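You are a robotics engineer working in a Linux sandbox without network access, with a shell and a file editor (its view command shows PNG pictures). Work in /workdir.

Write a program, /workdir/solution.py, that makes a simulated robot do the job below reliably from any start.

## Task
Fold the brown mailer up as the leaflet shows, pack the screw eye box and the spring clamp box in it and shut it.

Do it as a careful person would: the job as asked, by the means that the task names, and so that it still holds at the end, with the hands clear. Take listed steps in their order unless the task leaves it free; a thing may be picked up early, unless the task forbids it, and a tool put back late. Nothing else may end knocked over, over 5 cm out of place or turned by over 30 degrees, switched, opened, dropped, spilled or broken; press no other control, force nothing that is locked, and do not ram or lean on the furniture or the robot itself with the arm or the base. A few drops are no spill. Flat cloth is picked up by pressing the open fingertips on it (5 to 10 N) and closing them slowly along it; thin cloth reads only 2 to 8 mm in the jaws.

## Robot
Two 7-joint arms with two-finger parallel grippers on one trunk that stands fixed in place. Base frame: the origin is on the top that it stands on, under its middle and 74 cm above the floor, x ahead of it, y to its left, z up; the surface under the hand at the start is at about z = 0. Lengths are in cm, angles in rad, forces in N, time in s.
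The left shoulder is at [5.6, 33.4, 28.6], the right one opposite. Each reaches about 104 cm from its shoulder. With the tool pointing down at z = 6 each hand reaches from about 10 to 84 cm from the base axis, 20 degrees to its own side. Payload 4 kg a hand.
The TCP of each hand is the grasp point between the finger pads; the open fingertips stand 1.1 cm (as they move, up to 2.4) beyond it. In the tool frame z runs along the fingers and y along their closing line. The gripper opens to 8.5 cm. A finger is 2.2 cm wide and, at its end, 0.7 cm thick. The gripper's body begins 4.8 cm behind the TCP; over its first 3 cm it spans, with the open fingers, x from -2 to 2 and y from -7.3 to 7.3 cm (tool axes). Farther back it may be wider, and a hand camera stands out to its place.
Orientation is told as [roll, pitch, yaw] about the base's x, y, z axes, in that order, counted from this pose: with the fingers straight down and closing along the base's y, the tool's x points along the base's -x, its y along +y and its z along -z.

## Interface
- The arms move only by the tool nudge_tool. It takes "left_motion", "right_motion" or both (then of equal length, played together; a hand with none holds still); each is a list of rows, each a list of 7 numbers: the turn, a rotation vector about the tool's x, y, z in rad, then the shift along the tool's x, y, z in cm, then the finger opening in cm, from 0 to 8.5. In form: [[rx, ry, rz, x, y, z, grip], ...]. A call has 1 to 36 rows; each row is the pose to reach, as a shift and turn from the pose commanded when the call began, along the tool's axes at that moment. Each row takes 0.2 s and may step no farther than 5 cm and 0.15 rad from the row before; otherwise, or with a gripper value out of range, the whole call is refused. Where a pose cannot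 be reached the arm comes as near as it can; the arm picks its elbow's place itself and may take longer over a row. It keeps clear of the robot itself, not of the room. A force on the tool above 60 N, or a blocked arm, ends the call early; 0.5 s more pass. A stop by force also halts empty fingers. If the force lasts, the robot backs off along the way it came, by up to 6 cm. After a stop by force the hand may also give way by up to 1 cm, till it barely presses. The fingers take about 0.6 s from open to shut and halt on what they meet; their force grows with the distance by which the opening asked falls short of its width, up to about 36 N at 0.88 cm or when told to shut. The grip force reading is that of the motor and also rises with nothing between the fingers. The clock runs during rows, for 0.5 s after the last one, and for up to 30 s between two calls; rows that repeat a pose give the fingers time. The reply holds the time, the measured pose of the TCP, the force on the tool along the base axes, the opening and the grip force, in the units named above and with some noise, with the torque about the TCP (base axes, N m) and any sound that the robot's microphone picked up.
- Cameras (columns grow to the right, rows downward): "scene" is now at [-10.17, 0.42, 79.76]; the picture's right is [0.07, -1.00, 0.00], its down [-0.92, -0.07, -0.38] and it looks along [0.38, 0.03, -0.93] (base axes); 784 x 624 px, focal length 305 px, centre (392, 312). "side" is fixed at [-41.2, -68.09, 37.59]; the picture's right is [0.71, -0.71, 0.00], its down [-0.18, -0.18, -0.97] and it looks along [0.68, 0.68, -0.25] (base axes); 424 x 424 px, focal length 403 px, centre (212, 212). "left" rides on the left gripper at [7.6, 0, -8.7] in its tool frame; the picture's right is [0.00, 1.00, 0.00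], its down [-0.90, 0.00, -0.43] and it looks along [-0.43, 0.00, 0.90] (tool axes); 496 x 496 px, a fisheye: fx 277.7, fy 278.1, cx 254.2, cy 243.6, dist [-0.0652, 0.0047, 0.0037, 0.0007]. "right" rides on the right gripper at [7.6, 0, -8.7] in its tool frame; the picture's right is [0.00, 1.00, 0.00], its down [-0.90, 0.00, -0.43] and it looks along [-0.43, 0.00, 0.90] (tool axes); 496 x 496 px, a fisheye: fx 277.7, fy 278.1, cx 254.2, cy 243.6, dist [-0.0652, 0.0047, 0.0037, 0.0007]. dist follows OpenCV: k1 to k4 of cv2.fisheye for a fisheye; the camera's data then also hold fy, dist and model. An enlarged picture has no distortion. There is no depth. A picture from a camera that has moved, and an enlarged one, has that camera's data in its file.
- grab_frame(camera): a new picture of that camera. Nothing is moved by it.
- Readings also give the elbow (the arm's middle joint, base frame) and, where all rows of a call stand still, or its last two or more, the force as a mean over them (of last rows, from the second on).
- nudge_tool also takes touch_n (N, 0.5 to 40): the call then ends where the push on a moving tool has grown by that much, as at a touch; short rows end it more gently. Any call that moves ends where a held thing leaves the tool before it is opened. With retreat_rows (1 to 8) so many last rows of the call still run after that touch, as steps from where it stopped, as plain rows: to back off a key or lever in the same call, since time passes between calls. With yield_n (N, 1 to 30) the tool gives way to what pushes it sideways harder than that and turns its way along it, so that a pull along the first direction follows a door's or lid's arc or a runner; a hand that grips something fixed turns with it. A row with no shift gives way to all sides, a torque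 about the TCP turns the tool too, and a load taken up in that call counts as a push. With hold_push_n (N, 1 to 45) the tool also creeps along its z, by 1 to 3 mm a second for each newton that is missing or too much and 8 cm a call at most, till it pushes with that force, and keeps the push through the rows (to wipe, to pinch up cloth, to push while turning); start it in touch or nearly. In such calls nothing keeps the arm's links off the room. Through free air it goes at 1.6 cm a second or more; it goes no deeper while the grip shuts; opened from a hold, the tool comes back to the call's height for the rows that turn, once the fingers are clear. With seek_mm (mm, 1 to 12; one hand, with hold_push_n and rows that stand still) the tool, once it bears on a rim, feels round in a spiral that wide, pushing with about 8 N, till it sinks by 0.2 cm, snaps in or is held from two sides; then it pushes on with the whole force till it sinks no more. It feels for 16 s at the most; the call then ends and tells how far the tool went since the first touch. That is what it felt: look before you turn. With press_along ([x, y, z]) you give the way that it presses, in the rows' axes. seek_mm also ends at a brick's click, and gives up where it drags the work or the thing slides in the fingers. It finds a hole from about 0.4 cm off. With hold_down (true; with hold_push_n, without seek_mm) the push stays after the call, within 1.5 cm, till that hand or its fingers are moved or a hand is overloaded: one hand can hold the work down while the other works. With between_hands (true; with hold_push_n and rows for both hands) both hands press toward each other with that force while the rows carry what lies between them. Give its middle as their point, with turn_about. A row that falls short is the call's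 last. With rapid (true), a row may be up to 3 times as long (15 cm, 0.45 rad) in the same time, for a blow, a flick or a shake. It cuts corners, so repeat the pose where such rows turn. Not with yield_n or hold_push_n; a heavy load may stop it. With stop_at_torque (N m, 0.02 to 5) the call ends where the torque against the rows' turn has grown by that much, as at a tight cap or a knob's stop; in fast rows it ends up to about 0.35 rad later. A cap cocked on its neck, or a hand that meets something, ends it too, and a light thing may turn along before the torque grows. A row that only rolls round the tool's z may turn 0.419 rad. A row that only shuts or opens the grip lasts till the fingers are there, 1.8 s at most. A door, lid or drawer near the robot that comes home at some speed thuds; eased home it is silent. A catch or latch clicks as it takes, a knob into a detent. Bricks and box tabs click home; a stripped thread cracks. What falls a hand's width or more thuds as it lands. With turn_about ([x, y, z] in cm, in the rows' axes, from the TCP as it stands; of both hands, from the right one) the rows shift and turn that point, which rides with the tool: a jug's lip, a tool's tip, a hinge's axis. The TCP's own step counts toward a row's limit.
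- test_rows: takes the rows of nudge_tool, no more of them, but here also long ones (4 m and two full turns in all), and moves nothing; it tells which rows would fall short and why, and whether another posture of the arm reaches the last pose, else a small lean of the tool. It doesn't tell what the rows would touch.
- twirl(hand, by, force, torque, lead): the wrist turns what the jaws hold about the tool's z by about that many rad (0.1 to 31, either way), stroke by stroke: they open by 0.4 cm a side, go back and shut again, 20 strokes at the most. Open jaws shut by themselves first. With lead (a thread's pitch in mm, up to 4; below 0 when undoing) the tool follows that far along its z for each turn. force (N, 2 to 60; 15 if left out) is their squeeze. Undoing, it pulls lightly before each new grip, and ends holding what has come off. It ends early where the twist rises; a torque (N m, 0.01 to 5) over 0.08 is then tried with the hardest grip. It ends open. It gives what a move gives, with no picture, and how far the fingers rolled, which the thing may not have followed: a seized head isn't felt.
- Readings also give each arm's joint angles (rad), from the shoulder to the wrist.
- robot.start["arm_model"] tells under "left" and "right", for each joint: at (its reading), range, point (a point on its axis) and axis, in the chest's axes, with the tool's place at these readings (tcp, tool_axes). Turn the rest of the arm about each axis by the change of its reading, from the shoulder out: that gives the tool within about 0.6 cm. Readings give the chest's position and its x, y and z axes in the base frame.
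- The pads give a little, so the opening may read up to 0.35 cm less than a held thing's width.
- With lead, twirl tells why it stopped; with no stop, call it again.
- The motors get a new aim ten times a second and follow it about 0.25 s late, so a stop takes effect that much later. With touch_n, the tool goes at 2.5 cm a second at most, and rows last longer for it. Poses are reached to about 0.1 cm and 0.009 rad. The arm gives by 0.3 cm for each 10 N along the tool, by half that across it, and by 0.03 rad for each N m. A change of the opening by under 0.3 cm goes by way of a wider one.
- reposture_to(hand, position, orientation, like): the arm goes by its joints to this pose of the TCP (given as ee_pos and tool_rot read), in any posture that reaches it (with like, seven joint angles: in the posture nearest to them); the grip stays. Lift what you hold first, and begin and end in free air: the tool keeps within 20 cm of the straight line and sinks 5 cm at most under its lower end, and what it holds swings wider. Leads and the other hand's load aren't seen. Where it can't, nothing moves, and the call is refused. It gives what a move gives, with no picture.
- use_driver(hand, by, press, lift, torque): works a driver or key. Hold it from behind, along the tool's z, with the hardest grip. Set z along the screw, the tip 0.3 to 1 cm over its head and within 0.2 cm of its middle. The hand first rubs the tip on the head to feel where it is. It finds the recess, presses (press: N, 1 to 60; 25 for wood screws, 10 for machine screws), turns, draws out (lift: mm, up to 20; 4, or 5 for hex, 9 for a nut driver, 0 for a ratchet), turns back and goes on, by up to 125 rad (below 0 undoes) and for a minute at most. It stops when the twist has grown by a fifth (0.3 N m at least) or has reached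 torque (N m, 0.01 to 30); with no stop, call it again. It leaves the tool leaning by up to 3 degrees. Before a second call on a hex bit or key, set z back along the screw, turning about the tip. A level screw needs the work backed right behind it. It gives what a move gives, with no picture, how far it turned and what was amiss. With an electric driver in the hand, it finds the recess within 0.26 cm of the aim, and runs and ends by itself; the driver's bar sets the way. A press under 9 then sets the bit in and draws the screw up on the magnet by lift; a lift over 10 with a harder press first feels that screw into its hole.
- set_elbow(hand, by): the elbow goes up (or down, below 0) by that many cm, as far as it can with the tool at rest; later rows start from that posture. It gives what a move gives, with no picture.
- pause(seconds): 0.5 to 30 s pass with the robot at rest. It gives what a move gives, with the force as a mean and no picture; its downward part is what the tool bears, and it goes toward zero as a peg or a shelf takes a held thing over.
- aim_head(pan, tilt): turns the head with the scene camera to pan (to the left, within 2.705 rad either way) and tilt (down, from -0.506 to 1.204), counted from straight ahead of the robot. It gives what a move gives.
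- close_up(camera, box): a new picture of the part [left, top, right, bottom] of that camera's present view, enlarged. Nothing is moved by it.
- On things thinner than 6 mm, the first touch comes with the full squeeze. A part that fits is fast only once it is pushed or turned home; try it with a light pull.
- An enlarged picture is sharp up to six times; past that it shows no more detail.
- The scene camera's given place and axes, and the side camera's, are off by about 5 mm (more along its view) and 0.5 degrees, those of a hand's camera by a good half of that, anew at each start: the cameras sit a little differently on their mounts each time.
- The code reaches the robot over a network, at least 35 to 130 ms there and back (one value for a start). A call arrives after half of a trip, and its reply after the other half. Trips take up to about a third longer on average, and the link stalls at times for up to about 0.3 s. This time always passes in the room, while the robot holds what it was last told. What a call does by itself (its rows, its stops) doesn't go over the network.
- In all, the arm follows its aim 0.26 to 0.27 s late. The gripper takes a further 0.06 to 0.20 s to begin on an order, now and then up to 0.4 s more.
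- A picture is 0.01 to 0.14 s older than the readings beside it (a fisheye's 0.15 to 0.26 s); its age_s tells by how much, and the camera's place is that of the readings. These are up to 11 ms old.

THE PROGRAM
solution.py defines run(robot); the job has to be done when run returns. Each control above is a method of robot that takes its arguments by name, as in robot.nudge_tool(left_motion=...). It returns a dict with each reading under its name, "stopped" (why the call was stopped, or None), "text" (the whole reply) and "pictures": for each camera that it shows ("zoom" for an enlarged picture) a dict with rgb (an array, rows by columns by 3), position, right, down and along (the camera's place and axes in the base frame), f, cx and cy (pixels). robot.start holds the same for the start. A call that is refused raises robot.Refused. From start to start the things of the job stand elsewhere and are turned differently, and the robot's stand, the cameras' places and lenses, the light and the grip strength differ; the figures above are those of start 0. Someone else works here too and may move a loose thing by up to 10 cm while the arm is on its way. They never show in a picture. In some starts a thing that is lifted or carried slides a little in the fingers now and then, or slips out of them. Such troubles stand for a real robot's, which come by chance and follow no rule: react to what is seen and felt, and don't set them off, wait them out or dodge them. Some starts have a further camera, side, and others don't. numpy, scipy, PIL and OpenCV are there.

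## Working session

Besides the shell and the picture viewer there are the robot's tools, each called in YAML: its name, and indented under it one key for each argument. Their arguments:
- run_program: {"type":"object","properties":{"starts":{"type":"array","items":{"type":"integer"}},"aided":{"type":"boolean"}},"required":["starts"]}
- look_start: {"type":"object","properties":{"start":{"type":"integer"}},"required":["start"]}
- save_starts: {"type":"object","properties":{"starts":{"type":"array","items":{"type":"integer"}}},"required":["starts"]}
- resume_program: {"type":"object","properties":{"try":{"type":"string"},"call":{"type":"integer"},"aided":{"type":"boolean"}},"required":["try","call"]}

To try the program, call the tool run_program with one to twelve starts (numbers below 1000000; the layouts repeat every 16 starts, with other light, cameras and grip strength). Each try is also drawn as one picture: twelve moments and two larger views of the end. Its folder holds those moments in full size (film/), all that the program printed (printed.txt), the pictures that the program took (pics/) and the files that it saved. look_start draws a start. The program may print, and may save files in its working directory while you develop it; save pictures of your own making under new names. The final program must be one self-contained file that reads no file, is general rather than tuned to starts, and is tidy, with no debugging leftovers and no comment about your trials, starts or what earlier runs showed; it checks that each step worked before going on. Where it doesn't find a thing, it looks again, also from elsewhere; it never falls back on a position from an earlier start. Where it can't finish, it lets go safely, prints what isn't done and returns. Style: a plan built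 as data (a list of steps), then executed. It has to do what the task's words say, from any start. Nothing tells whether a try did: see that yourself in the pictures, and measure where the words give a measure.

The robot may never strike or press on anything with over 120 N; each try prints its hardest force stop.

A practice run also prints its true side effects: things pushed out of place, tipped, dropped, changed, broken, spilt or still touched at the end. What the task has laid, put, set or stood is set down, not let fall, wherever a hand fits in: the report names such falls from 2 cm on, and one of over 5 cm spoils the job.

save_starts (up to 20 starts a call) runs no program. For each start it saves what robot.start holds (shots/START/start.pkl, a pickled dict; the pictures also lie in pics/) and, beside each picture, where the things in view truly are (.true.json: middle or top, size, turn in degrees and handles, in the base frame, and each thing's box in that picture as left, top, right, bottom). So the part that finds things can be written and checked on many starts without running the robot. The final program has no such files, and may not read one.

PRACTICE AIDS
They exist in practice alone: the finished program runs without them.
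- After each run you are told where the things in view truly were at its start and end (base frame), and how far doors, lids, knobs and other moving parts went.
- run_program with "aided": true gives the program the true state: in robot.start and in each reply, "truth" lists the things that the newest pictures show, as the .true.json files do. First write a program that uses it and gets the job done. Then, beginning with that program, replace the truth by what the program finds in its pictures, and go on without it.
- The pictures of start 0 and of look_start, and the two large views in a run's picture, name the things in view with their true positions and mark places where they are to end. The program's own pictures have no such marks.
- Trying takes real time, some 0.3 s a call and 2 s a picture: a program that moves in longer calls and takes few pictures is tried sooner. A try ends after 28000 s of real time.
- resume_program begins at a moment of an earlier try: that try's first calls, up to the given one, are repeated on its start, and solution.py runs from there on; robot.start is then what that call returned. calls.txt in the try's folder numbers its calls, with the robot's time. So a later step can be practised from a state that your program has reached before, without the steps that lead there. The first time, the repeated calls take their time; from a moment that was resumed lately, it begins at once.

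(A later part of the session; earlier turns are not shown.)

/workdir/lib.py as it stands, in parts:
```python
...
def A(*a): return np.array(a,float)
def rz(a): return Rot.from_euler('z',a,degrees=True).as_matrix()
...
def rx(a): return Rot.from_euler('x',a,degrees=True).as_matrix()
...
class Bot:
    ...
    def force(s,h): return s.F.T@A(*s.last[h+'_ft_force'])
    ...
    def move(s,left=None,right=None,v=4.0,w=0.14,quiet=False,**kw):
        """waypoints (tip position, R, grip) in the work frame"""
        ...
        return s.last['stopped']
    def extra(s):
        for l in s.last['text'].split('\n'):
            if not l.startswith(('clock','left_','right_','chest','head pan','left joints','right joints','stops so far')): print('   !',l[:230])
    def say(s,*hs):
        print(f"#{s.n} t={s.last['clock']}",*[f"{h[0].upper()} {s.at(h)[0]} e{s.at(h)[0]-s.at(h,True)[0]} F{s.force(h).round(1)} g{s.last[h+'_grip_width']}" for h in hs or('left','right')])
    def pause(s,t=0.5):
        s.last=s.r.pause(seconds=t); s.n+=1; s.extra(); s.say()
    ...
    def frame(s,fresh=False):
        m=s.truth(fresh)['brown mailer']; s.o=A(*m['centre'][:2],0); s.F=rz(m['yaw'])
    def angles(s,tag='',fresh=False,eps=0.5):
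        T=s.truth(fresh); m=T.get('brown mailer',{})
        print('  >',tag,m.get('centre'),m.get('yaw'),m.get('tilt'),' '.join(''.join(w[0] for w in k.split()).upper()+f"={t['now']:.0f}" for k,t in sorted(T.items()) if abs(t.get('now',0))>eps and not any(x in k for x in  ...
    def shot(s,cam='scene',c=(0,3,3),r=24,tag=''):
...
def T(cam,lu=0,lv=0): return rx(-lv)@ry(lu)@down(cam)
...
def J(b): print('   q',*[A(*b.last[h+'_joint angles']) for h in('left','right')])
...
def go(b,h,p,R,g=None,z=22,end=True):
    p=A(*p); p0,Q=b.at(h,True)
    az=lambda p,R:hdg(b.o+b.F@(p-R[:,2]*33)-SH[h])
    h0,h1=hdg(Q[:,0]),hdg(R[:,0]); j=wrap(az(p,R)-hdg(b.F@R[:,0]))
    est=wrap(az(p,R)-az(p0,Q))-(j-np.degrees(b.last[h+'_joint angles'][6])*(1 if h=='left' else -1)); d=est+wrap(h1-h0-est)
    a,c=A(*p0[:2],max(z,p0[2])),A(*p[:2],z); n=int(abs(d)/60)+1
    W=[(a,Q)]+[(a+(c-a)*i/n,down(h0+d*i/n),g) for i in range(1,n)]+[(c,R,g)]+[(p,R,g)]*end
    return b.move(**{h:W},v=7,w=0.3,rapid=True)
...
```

View /workdir/v/sheet.jpg

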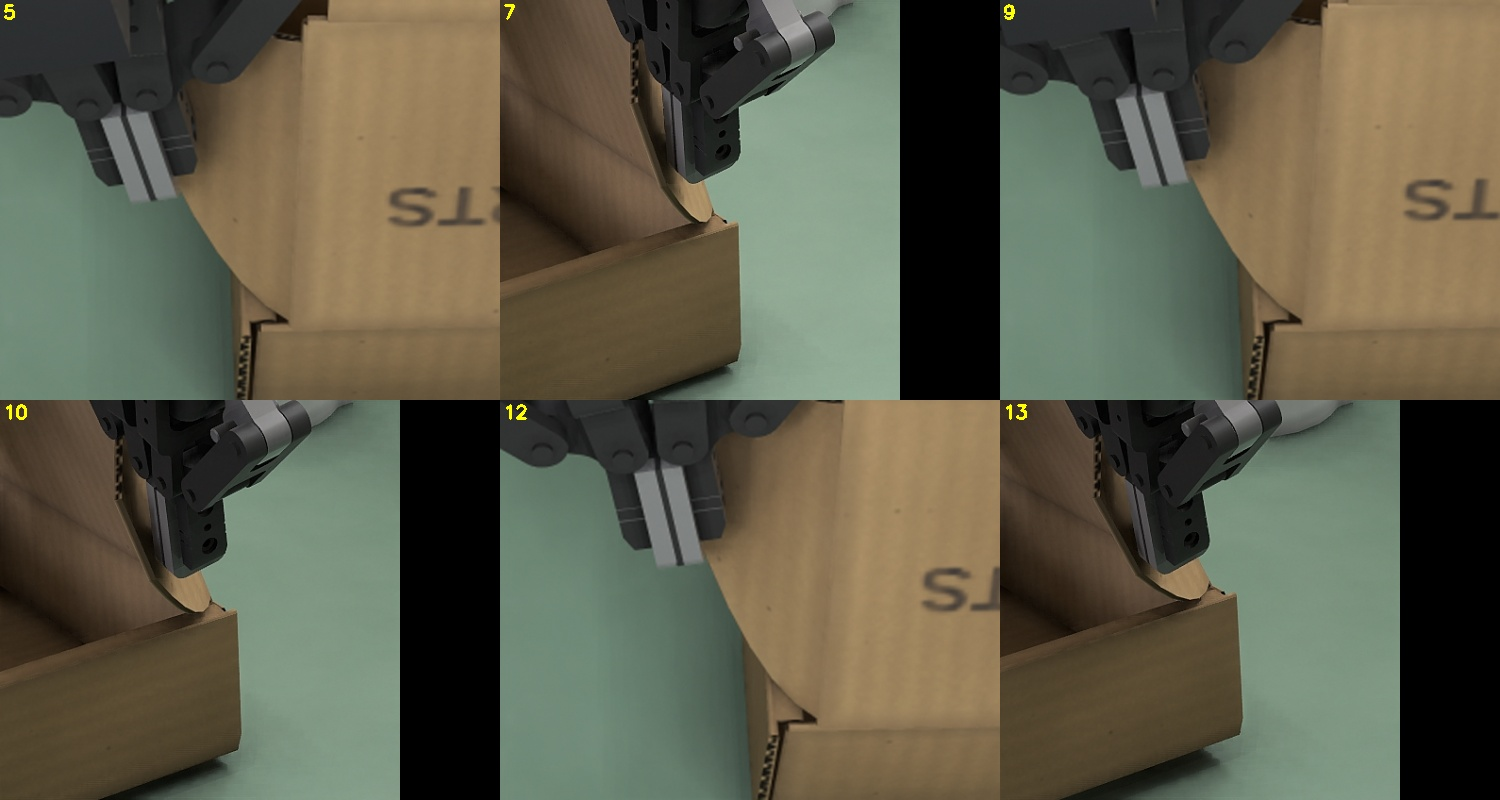

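```bash
cd /workdir
python3 - <<'E'
import re
s=open('lib.py').read()
s=s.replace("""    def extra(s):
""","""    def extra(s):
        with open('q.txt','a') as f:
            for h in('left','right'): print(int(h=='left'),*s.last[h+'_ee_pos'],*s.last[h+'_tool_rot'],*s.last[h+'_joint angles'],*s.last[h+'_elbow'],file=f)
""")
s=s.replace("""F{s.force(h).round(1)} g""","""F{s.force(h).round(1)}{(s.F.T@A(*s.last[h+'_torque'])*100).round(0) if getattr(s,'tq',0) else ''} g""")
open('lib.py','w').write(s)
E
cat >> st.py <<'E'
LH=A(0,5.4,5.65)
def lidf(lam,p,R): return LH+rx(lam)@A(*p),rx(lam)@R
def flapwp(sg,phi,lam=0,g=0,back=0):
    R=T(90-90*sg,55*sg); p=A(4*sg,0,2.3)-R[:,2]*back
    return (*lidf(lam,A(0,0,10.4)+rx(phi)@p,rx(phi)@R),g)
def wingp(sg,e,lam=0,g=0,back=0):
    R=T(90-90*sg); Q=rz(-sg*e)
    return (*lidf(lam,A(8.2*sg,0,0)+Q@A(3.1*sg,0,6+back),Q@R),g)
E
cat > e1.py <<'E'
def run(robot):
    b=Bot(robot); b.frame(); b.skip=('ear','inner','outer','top'); h='left'; sg=1; b.tq=1
    M=lambda W,**k:b.move(**{h:W},**k)
    b.angles(fresh=True)
    go(b,h,(12,0,25),T(0,20),3,z=25); M([flapwp(1,0,g=3,back=7),flapwp(1,0,g=3)]); J(b)
    M([flapwp(1,0)]*2); b.angles()
    for S in((15,30),(45,60),(75,90),(100,112)):
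        M([flapwp(1,a) for a in S]); b.angles(); J(b)
    b.shot('side',r=16,c=(4,3,12)); b.pause(1.5)
    for S in((100,85),(70,60),(50,40),(30,20),(10,0)):
        M([flapwp(1,a) for a in S]); b.angles()
    M([flapwp(1,0,g=3)]*2+[flapwp(1,0,g=3,back=7)]); b.angles(fresh=True); b.shot('side',r=16,c=(4,3,12))
E
./mk st.py e1.py
```

```text
(no output)
```

resume_program:
  try: "043_start2"
  call: 175
  aided: true

```text
start 2: the program ran to its end; ended at 329 s after 19 calls; force stops 0; side effects: parcel front is still touched; picture: runs/045_start2/film.png
truly, at the start (base frame, cm): brown mailer middle [24.8, -12.2, 0.2], turned 114.0 degrees; screw eye box middle [19.1, -37.0, 1.0], turned 74.0 degrees; brown mailer inside top [24.4, -12.4, 0.3], turned 114.0 degrees; spring clamp box middle [21.8, 23.3, 0.9], turned 58.0 degrees; brown mailer front wall middle [32.2, -8.9, 0.2], turned to 0.0 degrees (shut 90.0, open 0.0); brown mailer left inner wall middle [32.2, -28.8, 0.2], turned to 0.0 degrees (shut 90.0, open 0.0); brown mailer left front ear middle [36.7, -19.3, 0.2], turned to -0.0 degrees (shut 90.0, open 0.0); brown mailer right front ear middle [27.4, 1.4, 0.2], turned to -0.0 degrees (shut 90.0, open 0.0); brown mailer left wall top middle [31.0, -26.1, 0.2], turned to 0.0 degrees (shut 90.0, open 0.0); brown mailer left outer wall middle [29.7, -23.2, 0.2], turned to -0.0 degrees (shut 90.0, open 0.0)
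truly, at the end (base frame, cm): brown mailer middle [31.1, -13.0, 0.3], turned 90.0 degrees; screw eye box middle [19.1, -37.0, 1.0], turned 74.0 degrees; brown mailer inside top [30.7, -13.0, 0.4], turned 90.0 degrees; spring clamp box middle [25.9, 39.8, 0.9], turned 105.0 degrees; brown mailer left front ear middle [34.1, -22.0, 3.0], turned to 89.5 degrees (shut 90.0, open 0.0); brown mailer front wall middle [36.4, -13.0, 3.1], turned to 89.4 degrees (shut 90.0, open 0.0); brown mailer left inner wall middle [31.0, -21.6, 3.2], turned to 97.5 degrees (shut 90.0, open 0.0); brown mailer left outer wall middle [31.0, -22.3, 3.1], turned to 89.5 degrees (shut 90.0, open 0.0); brown mailer left wall top middle [31.0, -22.0, 5.9], turned to 81.6 degrees (shut 90.0, open 0.0); brown mailer left back ear middle [27.9, -22.0, 2.9], turned to 89.5 degrees (shut 90.0, open 0.0); brown mailer back wall middle [25.5, -13.0, 3.0], turned to 88.6 degrees (shut 90.0, open 0.0); brown mailer tuck flap middle [26.0, -12.9, 18.4], turned to 22.1 degrees (shut 90.0, open 0.0); brown mailer right lid wing middle [25.3, -2.7, 11.0], turned to 1.0 degrees (shut 90.0, open 0.0); brown mailer left lid wing middle [25.5, -23.1, 11.1], turned to 6.6 degrees (shut 90.0, open 0.0); brown mailer lid middle [25.3, -12.9, 10.9], turned to 0.8 degrees (shut 90.0, open 0.0); brown mailer right front ear middle [34.1, -4.0, 2.9], turned to 89.5 degrees (shut 90.0, open 0.0)
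truly, parts that move: brown mailer front wall turns from 90 (shut) to 0 (open) degrees: 0 at the start, 0 to 89.7 on the way, 89.4 at the end; brown mailer left inner wall turns from 90 (shut) to 0 (open) degrees: 0 at the start, 0 to 97.5 on the way, 97.5 at the end; brown mailer left front ear turns from 90 (shut) to 0 (open) degrees: -0 at the start, -0 to 89.5 on the way, 89.5 at the end; brown mailer right front ear turns from 90 (shut) to 0 (open) degrees: -0 at the start, -0 to 89.5 on the way, 89.5 at the end; brown mailer left wall top turns from 90 (shut) to 0 (open) degrees: 0 at the start, 0 to 81.7 on the way, 81.6 at the end; brown mailer left outer wall turns from 90 (shut) to 0 (open) degrees: -0 at the start, -0 to 89.5 on the way, 89.5 at the end; brown mailer right wall top turns from 90 (shut) to 0 (open) degrees: 78 at the start, 77.2 to 82.4 on the way, 82.4 at the end; brown mailer right inner wall turns from 90 (shut) to 0 (open) degrees: 91.2 at the start, 91.2 to 103.1 on the way, 96.8 at the end
 L [11.91 -0.06 25.14] e[-0.09 -0.06  0.14] F[0.9 0.2 0.4][ 0. -2. -1.] g2.95
#3 t=310.1 L [ 4.08  5.65 18.17] e[ 0.08  0.25 -0.18] F[-0.1  0.6 -0.7][-1.  1.  0.] g2.95
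   q [ 0.53  0.39 -0.14  2.47 -2.03  0.76 -0.28] [ 0.61  0.57  0.23  2.22 -0.34  0.38 -1.68]
#4 t=311.5 L [ 4.03  5.63 18.26] e[ 0.03  0.23 -0.09] F[-0.2 -0.1  0.3][ -5. -11.   8.] g0.28
  >  [31.0, -13.0, 0.3] 90.0 1 BW=89 FW=90 LLW=6 L=1 RLW=1 TF=1
#5 t=313.0 L [ 4.03  4.27 17.96] e[ 0.03  0.02 -0.08] F[-2.7 -1.4 -0.1][-24.  -2.   0.] g0.31
  >  [31.0, -13.1, 0.3] 90.0 1 BW=89 FW=90 LLW=6 L=4 RLW=1 TF=27
   q [ 0.21  0.6  -0.33  2.21 -1.42  0.86 -1.05] [ 0.62  0.57  0.24  2.22 -0.33  0.38 -1.68]
#6 t=314.4 L [ 4.03  3.46 17.16] e[ 0.03  0.05 -0.04] F[-0.3 -0.4  1.4][-11.  -8. -10.] g0.31
  >  [31.0, -13.0, 0.3] 90.0 1 BW=89 FW=90 LLW=6 L=4 RLW=1 TF=57
   q [ 0.17  0.87 -0.28  1.98 -1.21  1.16 -1.5 ] [ 0.62  0.57  0.24  2.22 -0.33  0.38 -1.68]
#7 t=315.9 L [ 4.04  3.13 16.12] e[0.04 0.03 0.07] F[-0.5 -1.2  4.6][ 1.  9. -6.] g0.31
  >  [31.0, -13.0, 0.3] 90.0 1 BW=89 FW=90 L=4 RLW=1 TF=88
   q [ 0.15  1.16 -0.28  1.82 -1.17  1.41 -1.83] [ 0.62  0.57  0.23  2.23 -0.34  0.37 -1.67]
#8 t=317.3 L [ 3.96  3.41 15.34] e[-0.04  0.14  0.15] F[-0.9 -0.6  5. ][ 6. 21. -6.] g0.27
  >  [31.0, -13.0, 0.3] 90.0 1 BW=89 FW=90 L=4 RLW=1 TF=110
   q [ 0.14  1.35 -0.29  1.77 -1.21  1.53 -2.02] [ 0.61  0.57  0.23  2.23 -0.34  0.37 -1.67]
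#11 t=319.7 L [ 3.96  3.43 15.34] e[-0.04  0.16  0.15] F[-1.1 -1.   4.7][ 5. 15.  0.] g0.27 R [-5.46 -5.45  1.33] e[ 0.03 -0.   -0.03] F[ 0.1  0.  -1. ][-10.  -5.  12.] g0.3
#12 t=321.1 L [ 4.03  3.36 16.3 ] e[0.03 0.25 0.04] F[-1.9 -0.4  3.1][ 3.  6. -2.] g0.27
  >  [31.0, -13.0, 0.3] 90.0 1 BW=89 FW=89 L=3 RLW=1 TF=84
#13 t=322.6 L [ 4.02  3.5  17.15] e[ 0.02  0.09 -0.05] F[-0.5  0.3  3.3][10.  3. -4.] g0.31
  >  [31.0, -13.0, 0.3] 90.0 1 BW=89 FW=89 LLW=7 L=4 RLW=1 TF=59
#14 t=324.0 L [ 4.02  4.07 17.72] e[ 0.02  0.15 -0.1 ] F[1.7 0.3 0.4][11. -5. -8.] g0.31
  >  [31.1, -13.0, 0.3] 90.0 1 BW=89 FW=89 LLW=7 L=3 RLW=1 TF=40
#15 t=325.4 L [ 4.05  4.75 18.11] e[ 0.05  0.13 -0.1 ] F[0.7 0.6 0.2][ 11. -17.  -3.] g0.31
  >  [31.1, -13.0, 0.3] 90.0 1 BW=89 FW=89 LLW=7 L=3 RLW=1 TF=20
#16 t=326.9 L [ 4.09  5.49 18.24] e[ 0.09  0.09 -0.11] F[1.1 0.  0.3][10. -2.  2.] g0.31
  >  [31.1, -13.0, 0.3] 90.0 1 BW=89 FW=89 LLW=7 L=2 RLW=1
#17 t=328.9 L [ 9.71  5.45 22.43] e[-0.02  0.05  0.06] F[ 0.7 -0.3 -0.2][1. 1. 2.] g3.02
  >  [31.0, -13.0, 0.3] 90.0 1 BW=89 FW=89 LLW=7 L=1 RLW=1 TF=22
```

```bash
cd /workdir; ./last 2; cat > e1.py <<'E'
def run(robot):
    b=Bot(robot); b.frame(True); b.skip=('ear','inner','outer','top'); b.tq=1
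    b.move(right=[(None,None,3)]*2+[((-5.4,-5.4,12),)],quiet=True)
    def M(W,**k): b.move(left=[wingp(1,*w) for w in W],right=[wingp(-1,*w) for w in W],**k); b.angles()
    M([(0,0,3,6),(0,0,3)]); M([(0,)]*2)
    M([(15,),(30,),(45,)]); M([(60,),(75,),(94,)]); b.shot(r=13,c=(0,3,10)); b.shot('side',r=13,c=(0,3,10))
    M([(94,10),(94,20),(92,33),(90,46)]); b.shot(r=13,c=(0,3,8)); b.shot('side',r=13,c=(0,3,8)); J(b)
    M([(90,46,2.5)]*2); M([(90,46,2.5,12)]); b.shot(r=13,c=(0,3,8)); b.shot('side',r=13,c=(0,3,8)); b.angles(fresh=True)
E
./mk st.py e1.py
```

```text
14:51:10
runs/045_start2
193 329.0 s grab_frame
194 329.1 s close_up
```

resume_program:
  try: "045_start2"
  call: 192
  aided: true

```text
start 2: the program ran to its end; ended at 347 s after 18 calls; force stops 0; side effects: parcel right dust is still touched; parcel left dust is still touched; picture: runs/046_start2/film.png
truly, at the start (base frame, cm): brown mailer middle [24.8, -12.2, 0.2], turned 114.0 degrees; screw eye box middle [19.1, -37.0, 1.0], turned 74.0 degrees; brown mailer inside top [24.4, -12.4, 0.3], turned 114.0 degrees; spring clamp box middle [21.8, 23.3, 0.9], turned 58.0 degrees; brown mailer front wall middle [32.2, -8.9, 0.2], turned to 0.0 degrees (shut 90.0, open 0.0); brown mailer left inner wall middle [32.2, -28.8, 0.2], turned to 0.0 degrees (shut 90.0, open 0.0); brown mailer left front ear middle [36.7, -19.3, 0.2], turned to -0.0 degrees (shut 90.0, open 0.0); brown mailer right front ear middle [27.4, 1.4, 0.2], turned to -0.0 degrees (shut 90.0, open 0.0); brown mailer left wall top middle [31.0, -26.1, 0.2], turned to 0.0 degrees (shut 90.0, open 0.0); brown mailer left outer wall middle [29.7, -23.2, 0.2], turned to -0.0 degrees (shut 90.0, open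 0.0)
truly, at the end (base frame, cm): brown mailer middle [42.8, -13.2, 8.1], turned 90.0 degrees; screw eye box middle [19.1, -37.0, 1.0], turned 74.0 degrees; brown mailer inside top [42.4, -13.2, 8.1], turned 90.0 degrees; spring clamp box middle [25.9, 39.8, 0.9], turned 105.0 degrees; brown mailer right wall top middle [40.9, -4.2, 13.2], turned to 82.4 degrees (shut 90.0, open 0.0); brown mailer left wall top middle [40.8, -22.2, 13.3], turned to 81.4 degrees (shut 90.0, open 0.0); brown mailer right lid wing middle [37.7, -4.5, 16.7], turned to 76.4 degrees (shut 90.0, open 0.0); brown mailer left lid wing middle [37.6, -21.8, 16.8], turned to 77.6 degrees (shut 90.0, open 0.0); brown mailer right front ear middle [44.8, -4.2, 11.6], turned to 89.5 degrees (shut 90.0, open 0.0); brown mailer right inner wall middle [41.8, -4.6, 10.7], turned to 96.8 degrees (shut 90.0, open 0.0); brown mailer left inner wall middle [41.7, -21.8, 10.8], turned to 97.7 degrees (shut 90.0, open 0.0); brown mailer right outer wall middle [41.9, -3.8, 10.6], turned to 89.5 degrees (shut 90.0, open 0.0); brown mailer left outer wall middle [41.8, -22.5, 10.7], turned to 89.6 degrees (shut 90.0, open 0.0); brown mailer left back ear middle [39.1, -22.2, 9.4], turned to 89.5 degrees (shut 90.0, open 0.0); brown mailer lid middle [35.7, -13.1, 16.6], turned to 16.9 degrees (shut 90.0, open 0.0); brown mailer front wall middle [46.9, -13.2, 12.5], turned to 89.4 degrees (shut 90.0, open 0.0)
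truly, parts that move: brown mailer front wall turns from 90 (shut) to 0 (open) degrees: 0 at the start, 0 to 89.7 on the way, 89.4 at the end; brown mailer left inner wall turns from 90 (shut) to 0 (open) degrees: 0 at the start, 0 to 97.7 on the way, 97.7 at the end; brown mailer left front ear turns from 90 (shut) to 0 (open) degrees: -0 at the start, -0 to 89.5 on the way, 89.5 at the end; brown mailer right front ear turns from 90 (shut) to 0 (open) degrees: -0 at the start, -0 to 89.5 on the way, 89.5 at the end; brown mailer left wall top turns from 90 (shut) to 0 (open) degrees: 0 at the start, 0 to 81.7 on the way, 81.4 at the end; brown mailer left outer wall turns from 90 (shut) to 0 (open) degrees: -0 at the start, -0 to 89.6 on the way, 89.6 at the end; brown mailer right wall top turns from 90 (shut) to 0 (open) degrees: 78 at the start, 77.2 to 82.4 on the way, 82.4 at the end; brown mailer right inner wall turns from 90 (shut) to 0 (open) degrees: 91.2 at the start, 91.2 to 103.1 on the way, 96.8 at the end
#3 t=334.5 L [11.25  5.44 11.6 ] e[-0.05  0.04 -0.05] F[-0.1 -0.2 -0.1][ 1. -1. -2.] g3.0 R [-11.41   5.55  11.68] e[-0.11  0.15  0.03] F[-0.7  0.2  0.7][-1. -3. -1.] g3.0
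  >  [31.0, -13.0, 0.2] 90.0 0 LLW=7 RLW=1 TF=22
#4 t=335.9 L [11.23  5.39 11.58] e[-0.07 -0.01 -0.07] F[-1.6 -0.  -0.1][-3. -3.  2.] g0.27 R [-11.37   5.43  11.63] e[-0.07  0.03 -0.02] F[1.8 0.  0.4][-2. -0. -2.] g0.28
  >  [31.1, -12.9, 0.2] 90.0 0 L=1 TF=22
#5 t=337.9 L [10.39  3.15 11.65] e[-0.01 -0.06 -0.  ] F[-2.5 -0.1 -0.6][-6.  6. 12.] g0.3 R [-10.44   3.19  11.74] e[-0.05 -0.02  0.09] F[ 3.4  1.3 -0.1][ -2.  -7. -13.] g0.32
  >  [31.1, -13.0, 0.2] 89.0 1 LLW=45 L=1 RLW=44 TF=22
#6 t=340.0 L [ 8.15  2.35 11.61] e[ 0.17  0.04 -0.04] F[-2.1  0.5 -0.4][-1. -0.  8.] g0.3 R [-7.87  2.23 11.71] e[ 0.11 -0.08  0.06] F[ 1.4  0.  -0.1][ 0. -2. -9.] g0.32
  >  [31.1, -12.9, 0.2] 89.0 0 LLW=94 L=1 RLW=93 TF=9
#11 t=342.8 L [ 8.07 -1.02  7.64] e[-0.13  0.05  0.05] F[0.1 0.9 5.5][ -4. -11.   2.] g0.3 R [-8.34 -1.06  7.59] e[-0.14  0.01  0.01] F[ 0.9  0.1 -0.7][ 28.   1. -10.] g0.32
  >  [30.9, -13.2, 0.2] 89.0 0 LLW=90 RLW=89
   q [ 0.39  1.17 -0.61  1.09 -0.01  1.57 -0.83] [ 0.33  0.88  0.17  1.61 -0.25  1.48 -0.04]
#14 t=345.3 L [ 8.3  -1.05  7.48] e[ 0.1   0.02 -0.11] F[-0.1  0.4  0.2][-2. -0.  1.] g2.51 R [-8.26 -1.18  7.59] e[-0.06 -0.11  0.01] F[-1.   0.4  1.2][4. 0. 2.] g2.53
  >  [30.9, -13.0, 0.2] 89.0 0 LLW=76 RLW=74
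#15 t=346.6 L [ 7.97 -9.54 15.66] e[-0.23  0.16 -0.27] F[ 0.9 -0.5 -0.8][-2. -0. -1.] g2.51 R [-8.25 -9.64 15.92] e[-0.05  0.06 -0.01] F[-1.1 -0.3  0.1][-1.  1.  1.] g2.53
  >  [43.1, -13.2, 8.2] 90.0 23 LLW=78 RLW=76
  >  [42.8, -13.2, 8.1] 90.0 21 LLW=78 RLW=76
```

```bash
cd /workdir; ./last 18 | tr '\n' ';'
```

```text
14:53:06;runs/046_start2;193 329.0 s grab_frame;194 331.0 s nudge_tool;195 334.5 s nudge_tool;196 335.9 s nudge_tool;197 337.9 s nudge_tool;198 340.0 s nudge_tool;199 340.1 s grab_frame;200 340.2 s close_up;201 340.4 s grab_frame;202 340.5 s close_up;203 342.8 s nudge_tool;204 342.9 s close_up;205 343.0 s close_up;206 345.3 s nudge_tool;207 346.6 s nudge_tool;208 346.7 s close_up;209 346.9 s close_up;210 347.0 s grab_frame;
```

View /workdir/runs/046_start2/sheet.jpg

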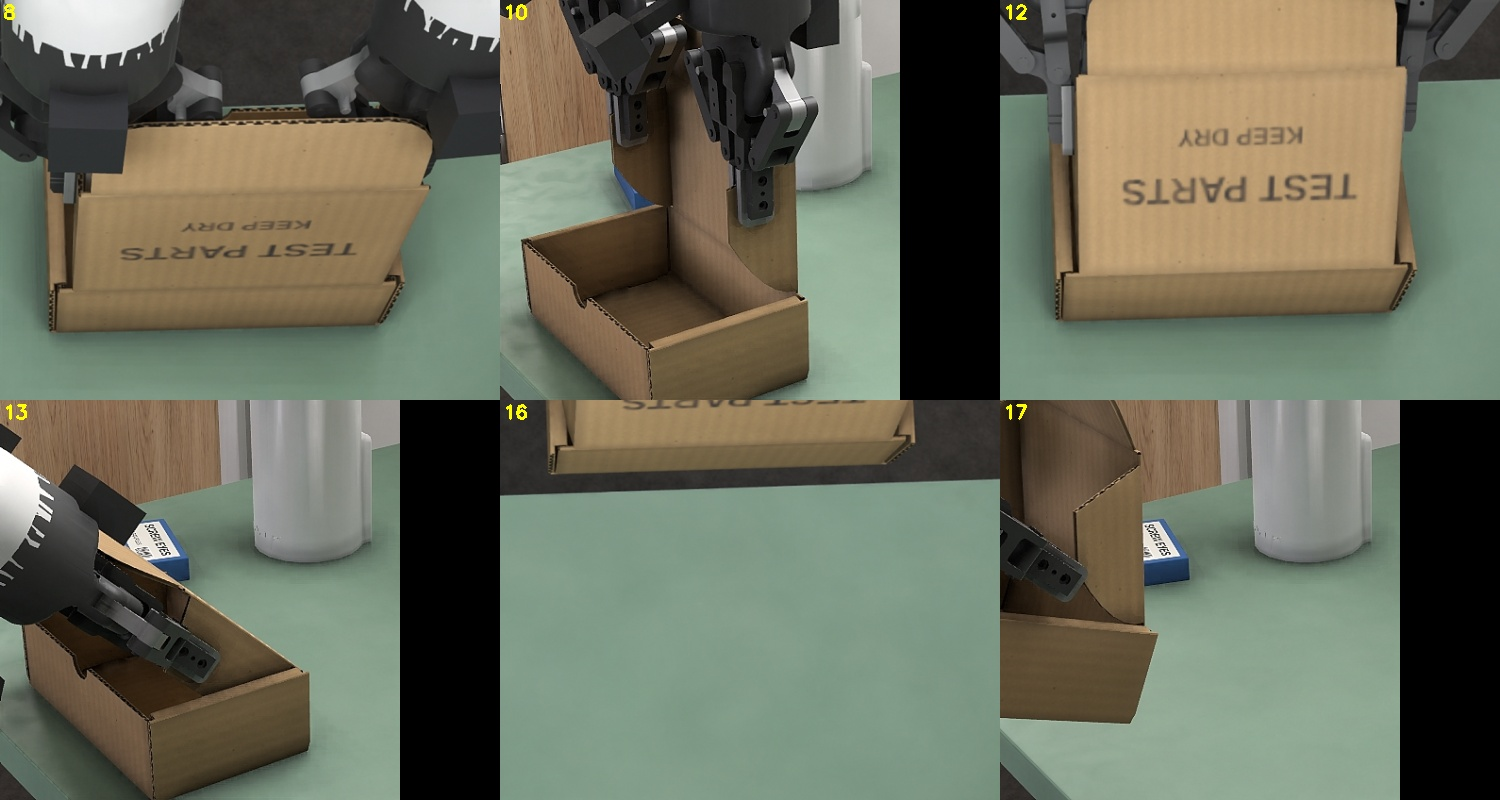

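```bash
cd /workdir
python3 - <<'E'
s=open('st.py').read()
s=s[:s.index('def wingp')]+'''def wingp(sg,e,lam=0,g=0,back=0):
    R=T(90-90*sg,20*sg); Q=rz(-sg*e)
    return (*lidf(lam,A(8.2*sg,0,0)+Q@(A(2.6*sg,0,5.8)-R[:,2]*back),Q@R),g)
def ridge(sg,lam,phi,a=5,r=3.2,back=0,dg=0):
    p1=LH+rx(lam)@A(0,0.15,10.4-a); p2=LH+rx(lam)@(A(0,0,10.4)+rx(phi)@A(0,0.15,r)); d=p1-p2
    R=T(90-90*sg,0,-np.degrees(np.arctan2(d[2],d[1])))
    return ((p1+p2)/2+A(sg*1.,0,0)-R[:,2]*back,R,min(8.5,np.linalg.norm(d)+dg))
'''
open('st.py','w').write(s)
E
cat > e1.py <<'E'
def run(robot):
    b=Bot(robot); b.frame(True); b.skip=('ear','inner','outer','top'); b.tq=1; h='left'
    def L(W,**k): b.move(left=W,**k); b.angles()
    def M(W,**k): b.move(left=[wingp(1,*w) for w in W],right=[wingp(-1,*w) for w in W],**k); b.angles()
    def S(): b.shot('side',r=12,c=(0,0,8))
    L([flapwp(1,90),flapwp(1,66),flapwp(1,66,g=2.5),flapwp(1,66,g=2.5),flapwp(1,66,g=2.5,back=8)])
    b.move(right=[(None,None,3)]*2+[((-5.4,-5.4,6.5),),((-14,-8,9),)],quiet=True)
    M([(0,0,3,7),(0,0,3)]); M([(0,)]*2)
    M([(15,),(30,),(45,),(60,),(75,),(93,)]); S()
    M([(93,10),(93,20),(92,33),(90,44)]); S(); J(b)
    L([wingp(1,90,44,2.5)]*2+[wingp(1,90,44,2.5,9)])
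    go(b,h,*ridge(1,44,55,back=4,dg=.5),z=19); L([ridge(1,44,55)]); S(); J(b)
    b.move(right=[wingp(-1,90,44,2.5)]*2+[wingp(-1,90,44,2.5,12)]); b.angles(fresh=True)
    for W in(((47,70),(51,85)),((55,100),(60,110)),((66,111),(71,108))):
        L([ridge(1,*w) for w in W]); S()
E
./mk st.py e1.py
```

```text
(no output)
```

resume_program:
  try: "045_start2"
  call: 186
  aided: true

```text
start 2: the program ran to its end; ended at 351 s after 22 calls; force stops 0; side effects: parcel lid is still touched; parcel right dust is still touched; picture: runs/047_start2/film.png
truly, at the start (base frame, cm): brown mailer middle [24.8, -12.2, 0.2], turned 114.0 degrees; screw eye box middle [19.1, -37.0, 1.0], turned 74.0 degrees; brown mailer inside top [24.4, -12.4, 0.3], turned 114.0 degrees; spring clamp box middle [21.8, 23.3, 0.9], turned 58.0 degrees; brown mailer front wall middle [32.2, -8.9, 0.2], turned to 0.0 degrees (shut 90.0, open 0.0); brown mailer left inner wall middle [32.2, -28.8, 0.2], turned to 0.0 degrees (shut 90.0, open 0.0); brown mailer left front ear middle [36.7, -19.3, 0.2], turned to -0.0 degrees (shut 90.0, open 0.0); brown mailer right front ear middle [27.4, 1.4, 0.2], turned to -0.0 degrees (shut 90.0, open 0.0); brown mailer left wall top middle [31.0, -26.1, 0.2], turned to 0.0 degrees (shut 90.0, open 0.0); brown mailer left outer wall middle [29.7, -23.2, 0.2], turned to -0.0 degrees (shut 90.0, open 0.0)
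truly, at the end (base frame, cm): brown mailer middle [32.8, -21.3, 0.2], turned 81.0 degrees; screw eye box middle [19.1, -37.0, 1.0], turned 74.0 degrees; brown mailer inside top [32.4, -21.2, 0.3], turned 81.0 degrees; spring clamp box middle [25.9, 39.8, 0.9], turned 105.0 degrees; brown mailer right lid wing middle [33.4, -12.8, 9.2], turned to 81.6 degrees (shut 90.0, open 0.0); brown mailer right wall top middle [34.3, -12.4, 5.7], turned to 86.5 degrees (shut 90.0, open 0.0); brown mailer right inner wall middle [34.2, -12.8, 3.0], turned to 92.7 degrees (shut 90.0, open 0.0); brown mailer right outer wall middle [34.3, -12.1, 2.9], turned to 89.5 degrees (shut 90.0, open 0.0); brown mailer tuck flap middle [35.4, -21.7, 14.9], turned to 49.8 degrees (shut 90.0, open 0.0); brown mailer right front ear middle [37.3, -12.9, 2.8], turned to 89.5 degrees (shut 90.0, open 0.0); brown mailer lid middle [30.3, -20.9, 10.1], turned to 30.2 degrees (shut 90.0, open 0.0); brown mailer front wall middle [38.2, -22.2, 2.9], turned to 89.4 degrees (shut 90.0, open 0.0); brown mailer back wall middle [27.5, -20.5, 2.9], turned to 91.4 degrees (shut 90.0, open 0.0); brown mailer left lid wing middle [30.7, -29.5, 9.2], turned to 82.4 degrees (shut 90.0, open 0.0); brown mailer left wall top middle [31.4, -30.2, 5.7], turned to 85.0 degrees (shut 90.0, open 0.0); brown mailer left inner wall middle [31.4, -29.9, 3.0], turned to 95.1 degrees (shut 90.0, open 0.0)
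truly, parts that move: brown mailer front wall turns from 90 (shut) to 0 (open) degrees: 0 at the start, 0 to 89.7 on the way, 89.4 at the end; brown mailer left inner wall turns from 90 (shut) to 0 (open) degrees: 0 at the start, 0 to 97.7 on the way, 95.1 at the end; brown mailer left front ear turns from 90 (shut) to 0 (open) degrees: -0 at the start, -0 to 89.5 on the way, 89.5 at the end; brown mailer right front ear turns from 90 (shut) to 0 (open) degrees: -0 at the start, -0 to 89.5 on the way, 89.5 at the end; brown mailer left wall top turns from 90 (shut) to 0 (open) degrees: 0 at the start, 0 to 85 on the way, 85 at the end; brown mailer left outer wall turns from 90 (shut) to 0 (open) degrees: -0 at the start, -0 to 89.6 on the way, 89.6 at the end; brown mailer right wall top turns from 90 (shut) to 0 (open) degrees: 78 at the start, 77.2 to 86.5 on the way, 86.5 at the end; brown mailer right inner wall turns from 90 (shut) to 0 (open) degrees: 91.2 at the start, 91.2 to 103.1 on the way, 92.7 at the end
03] F[-1.2  0.8 -0.3][-3.  3.  0.] g2.99
  >  [31.1, -13.0, 0.2] 90.0 0 LLW=7 L=1 RLW=1 TF=61
#5 t=330.2 L [10.85  5.32 11.28] e[ 0.05 -0.08 -0.17] F[ 2.4 -0.1 -0.6][-1. -9.  3.] g0.3 R [-10.94   5.29  11.52] e[-0.14 -0.11  0.07] F[-1.7 -0.2 -1.1][1. 6. 4.] g0.31
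  >  [31.2, -13.0, 0.2] 90.0 0 L=1 TF=61
#6 t=333.4 L [ 8.11  2.79 11.26] e[ 0.05 -0.02 -0.19] F[-1.  -0.1  0.1][ 5.  4. 12.] g0.31 R [-8.06  2.71 11.56] e[ 0.   -0.09  0.11] F[ 1.9 -1.  -0.2][ -3.   4. -11.] g0.31
  >  [31.2, -13.0, 0.2] 90.0 0 LLW=93 RLW=92 TF=51
#9 t=335.9 L [ 8.29 -0.67  7.95] e[ 0.09 -0.18 -0.06] F[-1.7  0.4  1.9][ -2. -16.  -5.] g0.31 R [-8.2  -0.62  8.1 ] e[-0.   -0.12  0.09] F[ 1.7  0.  -0.2][  3.   0. -17.] g0.31
  >  [31.1, -13.0, 0.2] 89.0 0 LLW=90 RLW=88
   q [ 0.43  1.37 -0.53  0.81 -0.2   1.89 -0.78] [ 0.16  1.11 -0.07  1.38 -0.16  1.76 -0.18]
   ! left hand out of reach, approached as far as the arm can: row 4 (row 4: joint 6 at its end (1 is at the shoulder); short by 1.8 cm and 0.0 rad)
#11 t=338.2 L [ 8.4  -4.49  9.82] e[0. 0. 0.] F[-0.1  0.6  0.7][ 3. -1.  0.] g2.49
  >  [30.9, -13.0, 0.2] 90.0 0 LLW=90 L=40 RLW=87 TF=51
   ! left hand out of reach, approached as far as the arm can: row 1 (row 1: joint 6 at its end (1 is at the shoulder); short by 2.8 cm and 0.017 rad)
#12 t=339.2 L [ 8.31 -5.57 12.03] e[0. 0. 0.] F[ 0.1  0.  -0.1][ 2.  2. -1.] g2.49
   ! stopped in row 15 (left hand): the held thing left the tool; the commanded pose is now the measured one
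#13 t=343.4 L [ 0.7  -1.13 11.52] e[0. 0. 0.] F[-0.1  1.5  1.8][ 7.  5. -2.] g7.36
  >  [30.6, -20.8, 0.2] 84.0 0 BW=91 FW=89 LLW=85 L=32 RLW=85 TF=49
   q [ 1.62  0.64  0.5   1.75  0.17  0.65 -2.92] [ 0.17  1.11 -0.08  1.38 -0.15  1.76 -0.17]
   ! right hand out of reach, approached as far as the arm can: row 5 (row 5: joint 6 at its end (1 is at the shoulder); short by 3.1 cm and 0.0 rad)
#15 t=346.4 R [-7.93 -8.57 11.77] e[0. 0. 0.] F[ 0.1 -0.2  0.2][ 2.  1. -1.] g2.47
  >  [30.9, -20.8, 0.2] 83.0 0 BW=91 FW=89 LLW=80 L=26 RLW=80 TF=49
#17 t=347.8 L [ 1.07 -1.83  9.55] e[ 0.07  0.03 -0.03] F[0.4 0.3 0. ][-1.  1. -1.] g6.4
  >  [31.8, -20.9, 0.2] 80.0 0 BW=91 FW=89 LLW=80 L=26 RLW=80 TF=50
#19 t=349.2 L [ 0.94 -1.99  8.95] e[-0.06 -0.24  0.84] F[-0.5  0.4 13.3][ 13.   7. -22.] g5.79
  >  [32.0, -21.0, 0.2] 81.0 0 BW=91 FW=89 LLW=82 L=30 RLW=81 TF=50
#21 t=350.9 L [ 0.82 -2.14  7.65] e[-0.18  0.    0.95] F[ 1.6  2.6 17.2][62. 11. -5.] g5.52
  >  [32.8, -21.3, 0.2] 81.0 0 BW=91 FW=89 LLW=82 L=30 RLW=82 TF=50
```

```bash
cd /workdir; cat > e1.py <<'E'
def run(robot):
    b=Bot(robot); b.frame(True); b.o=A(31,-13,0); b.F=rz(90); b.skip=('ear','inner','outer','top'); b.tq=1; h='left'
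    def L(W,**k): b.move(left=W,**k); b.angles()
    def S(): b.shot('side',r=12,c=(0,0,8))
    def out(sg): w=wingp(sg,90,44,2.5,4.2); return [wingp(sg,90,44,2.5)]*2+[w,(w[0]+A(7*sg,0,1),rx(-8)@w[1])]
    L(out(1)+[((15,-3,19),T(-90)),((6,-1,19),T(0),8),ridge(1,44,55,back=4,dg=.5)]); L([ridge(1,44,55)]); S(); J(b)
    b.move(right=out(-1)); b.angles(fresh=True)
    for W in(((47,70),(51,85)),((55,100),(60,110)),((66,111),(71,108))):
        L([ridge(1,*w) for w in W]); S()
E
./mk st.py e1.py
```

```text
(no output)
```

resume_program:
  try: "047_start2"
  call: 195
  aided: true

```text
start 2: the program ran to its end; ended at 352 s after 13 calls; force stops 0; side effects: parcel lid is still touched; parcel flap is still touched; picture: runs/048_start2/film.png
truly, at the start (base frame, cm): brown mailer middle [24.8, -12.2, 0.2], turned 114.0 degrees; screw eye box middle [19.1, -37.0, 1.0], turned 74.0 degrees; brown mailer inside top [24.4, -12.4, 0.3], turned 114.0 degrees; spring clamp box middle [21.8, 23.3, 0.9], turned 58.0 degrees; brown mailer front wall middle [32.2, -8.9, 0.2], turned to 0.0 degrees (shut 90.0, open 0.0); brown mailer left inner wall middle [32.2, -28.8, 0.2], turned to 0.0 degrees (shut 90.0, open 0.0); brown mailer left front ear middle [36.7, -19.3, 0.2], turned to -0.0 degrees (shut 90.0, open 0.0); brown mailer right front ear middle [27.4, 1.4, 0.2], turned to -0.0 degrees (shut 90.0, open 0.0); brown mailer left wall top middle [31.0, -26.1, 0.2], turned to 0.0 degrees (shut 90.0, open 0.0); brown mailer left outer wall middle [29.7, -23.2, 0.2], turned to -0.0 degrees (shut 90.0, open 0.0)
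truly, at the end (base frame, cm): brown mailer middle [30.6, -13.0, 0.2], turned 90.0 degrees; screw eye box middle [19.1, -37.0, 1.0], turned 74.0 degrees; spring clamp box middle [25.9, 39.8, 0.9], turned 105.0 degrees; brown mailer tuck flap middle [35.2, -13.0, 8.0], turned to 103.6 degrees (shut 90.0, open 0.0); brown mailer lid middle [30.0, -13.0, 8.0], turned to 61.8 degrees (shut 90.0, open 0.0); brown mailer front wall middle [36.0, -13.0, 2.9], turned to 89.4 degrees (shut 90.0, open 0.0); brown mailer right lid wing middle [31.0, -4.7, 6.3], turned to 88.0 degrees (shut 90.0, open 0.0); brown mailer right wall top middle [30.6, -4.0, 5.7], turned to 82.4 degrees (shut 90.0, open 0.0); brown mailer left lid wing middle [30.9, -21.3, 6.3], turned to 88.0 degrees (shut 90.0, open 0.0); brown mailer right inner wall middle [30.6, -4.4, 3.0], turned to 96.8 degrees (shut 90.0, open 0.0); brown mailer back wall middle [25.2, -13.0, 2.9], turned to 91.4 degrees (shut 90.0, open 0.0); brown mailer right outer wall middle [30.6, -3.7, 2.9], turned to 89.5 degrees (shut 90.0, open 0.0); brown mailer left wall top middle [30.5, -22.0, 5.7], turned to 81.5 degrees (shut 90.0, open 0.0); brown mailer left front ear middle [33.6, -22.0, 2.8], turned to 89.5 degrees (shut 90.0, open 0.0); brown mailer left inner wall middle [30.5, -21.7, 3.1], turned to 97.7 degrees (shut 90.0, open 0.0); brown mailer left outer wall middle [30.5, -22.4, 2.9], turned to 89.5 degrees (shut 90.0, open 0.0)
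truly, parts that move: brown mailer front wall turns from 90 (shut) to 0 (open) degrees: 0 at the start, 0 to 89.4 on the way, 89.4 at the end; brown mailer left inner wall turns from 90 (shut) to 0 (open) degrees: 0 at the start, 0 to 97.7 on the way, 97.7 at the end; brown mailer left front ear turns from 90 (shut) to 0 (open) degrees: -0 at the start, -0 to 89.5 on the way, 89.5 at the end; brown mailer right front ear turns from 90 (shut) to 0 (open) degrees: -0 at the start, -0 to -0 on the way, -0 at the end; brown mailer left wall top turns from 90 (shut) to 0 (open) degrees: 0 at the start, 0 to 81.6 on the way, 81.5 at the end; brown mailer left outer wall turns from 90 (shut) to 0 (open) degrees: -0 at the start, -0 to 89.6 on the way, 89.5 at the end; brown mailer tuck flap turns from 90 (shut) to 0 (open) degrees: 110.4 at the start, 51.1 to 114.3 on the way, 103.6 at the end; brown mailer right lid wing turns from 90 (shut) to 0 (open) degrees: 1 at the start, -0.1 to 92.3 on the way, 88 at the end
#2 t=342.8 L [ 1.02  0.19 14.67] e[ 0.02  0.14 -0.17] F[0.8 0.1 0.2][ 1. -2. -1.] g8.07
  >  [30.9, -13.0, 0.2] 90.0 0 BW=91 FW=89 LLW=90 L=40 RLW=87 TF=51
#3 t=344.2 L [ 1.21 -1.43 11.35] e[0.21 0.2  0.14] F[0.4 1.4 6.6][-25.  -1.   5.] g7.6
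  >  [31.0, -13.1, 0.2] 89.0 0 BW=91 FW=89 LLW=90 L=41 RLW=87 TF=55
   q [ 1.61  0.64  0.49  1.76  0.21  0.64 -2.96] [ 0.16  1.11 -0.07  1.37 -0.16  1.77 -0.18]
#6 t=346.4 R [-15.17  -4.48  10.81] e[ 0.03 -0.21 -0.04] F[-0.3  0.4  0.1][-2.  1. -2.] g2.46
  >  [31.0, -12.9, 0.2] 89.0 0 BW=91 FW=89 LLW=87 L=40 RLW=87 TF=64
#8 t=348.5 L [ 1.04 -1.9   9.71] e[ 0.04 -0.04  0.13] F[-0.3 -1.4  1.1][-11.  -6.   3.] g6.38
  >  [31.3, -13.0, 0.2] 89.0 0 BW=91 FW=89 LLW=87 L=45 RLW=87 TF=92
#10 t=349.9 L [ 1.06 -1.62  8.31] e[0.06 0.13 0.2 ] F[ 1.1 -0.6  4. ][ 6. -7. -8.] g4.98
  >  [30.9, -13.0, 0.2] 90.0 0 BW=91 FW=89 LLW=88 L=55 RLW=88 TF=114
#12 t=351.6 L [ 1.02 -1.98  7.28] e[0.02 0.17 0.58] F[ 2.7  1.6 11.8][ 1. -8. -6.] g5.61
  >  [30.6, -13.0, 0.2] 90.0 0 BW=91 FW=89 LLW=88 L=62 RLW=88 TF=104
```

View /workdir/runs/048_start2/sheet.jpg

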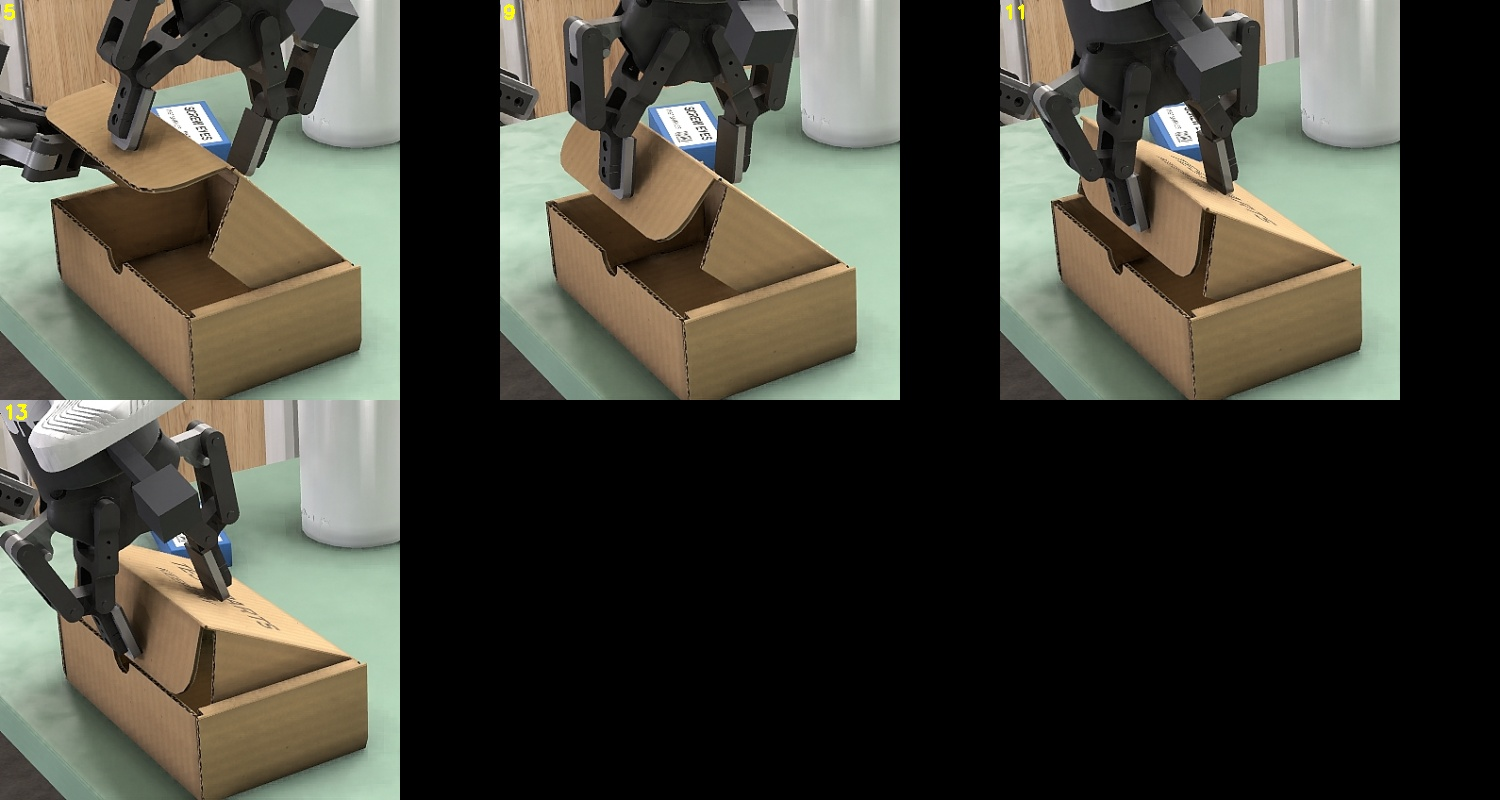

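```bash
cd /workdir; sed -i 's/def ridge(sg,lam,phi,a=5,r=3.2/def ridge(sg,lam,phi,a=5,r=2.4/' st.py; cat > e1.py <<'E'
def run(robot):
    b=Bot(robot); b.frame(True); b.o=A(31,-13,0); b.F=rz(90); b.skip=('ear','inner','outer','top'); b.tq=1; h='left'
    def L(W,**k): b.move(left=W,**k); b.angles()
    def S(): b.shot('side',r=12,c=(0,0,8))
    def out(sg): w=wingp(sg,90,44,2.5,4.2); return [wingp(sg,90,44,2.5)]*2+[w,(w[0]+A(7*sg,0,1),rx(-8)@w[1])]
    L(out(1)+[((15,-3,19),T(-90)),((6,-1,19),T(0),8),ridge(1,44,55,back=4,dg=.5),ridge(1,45,58)])
    b.move(right=out(-1)); b.angles(fresh=True)
    for W in(((49,72),(53,87)),((57,100),(62,110)),((68,108),(75,100))):
        L([ridge(1,*w) for w in W])
    S()
    L([((1,-1.5,6.6),T(0),7.8),((1,-1.5,5.8),),((1,-1.5,5.8),)]); S()
    L([((1,-1.5,10),),((1,-3.5,10),T(0),0)]); L([((1,-3.5,6.5),),((1,-3.5,5.5),),((1,-3.5,5.5),)],v=1.5); L([((1,-3.5,12),)]); b.pause(3); b.angles(fresh=True); S()
E
./mk st.py e1.py
```

```text
(no output)
```

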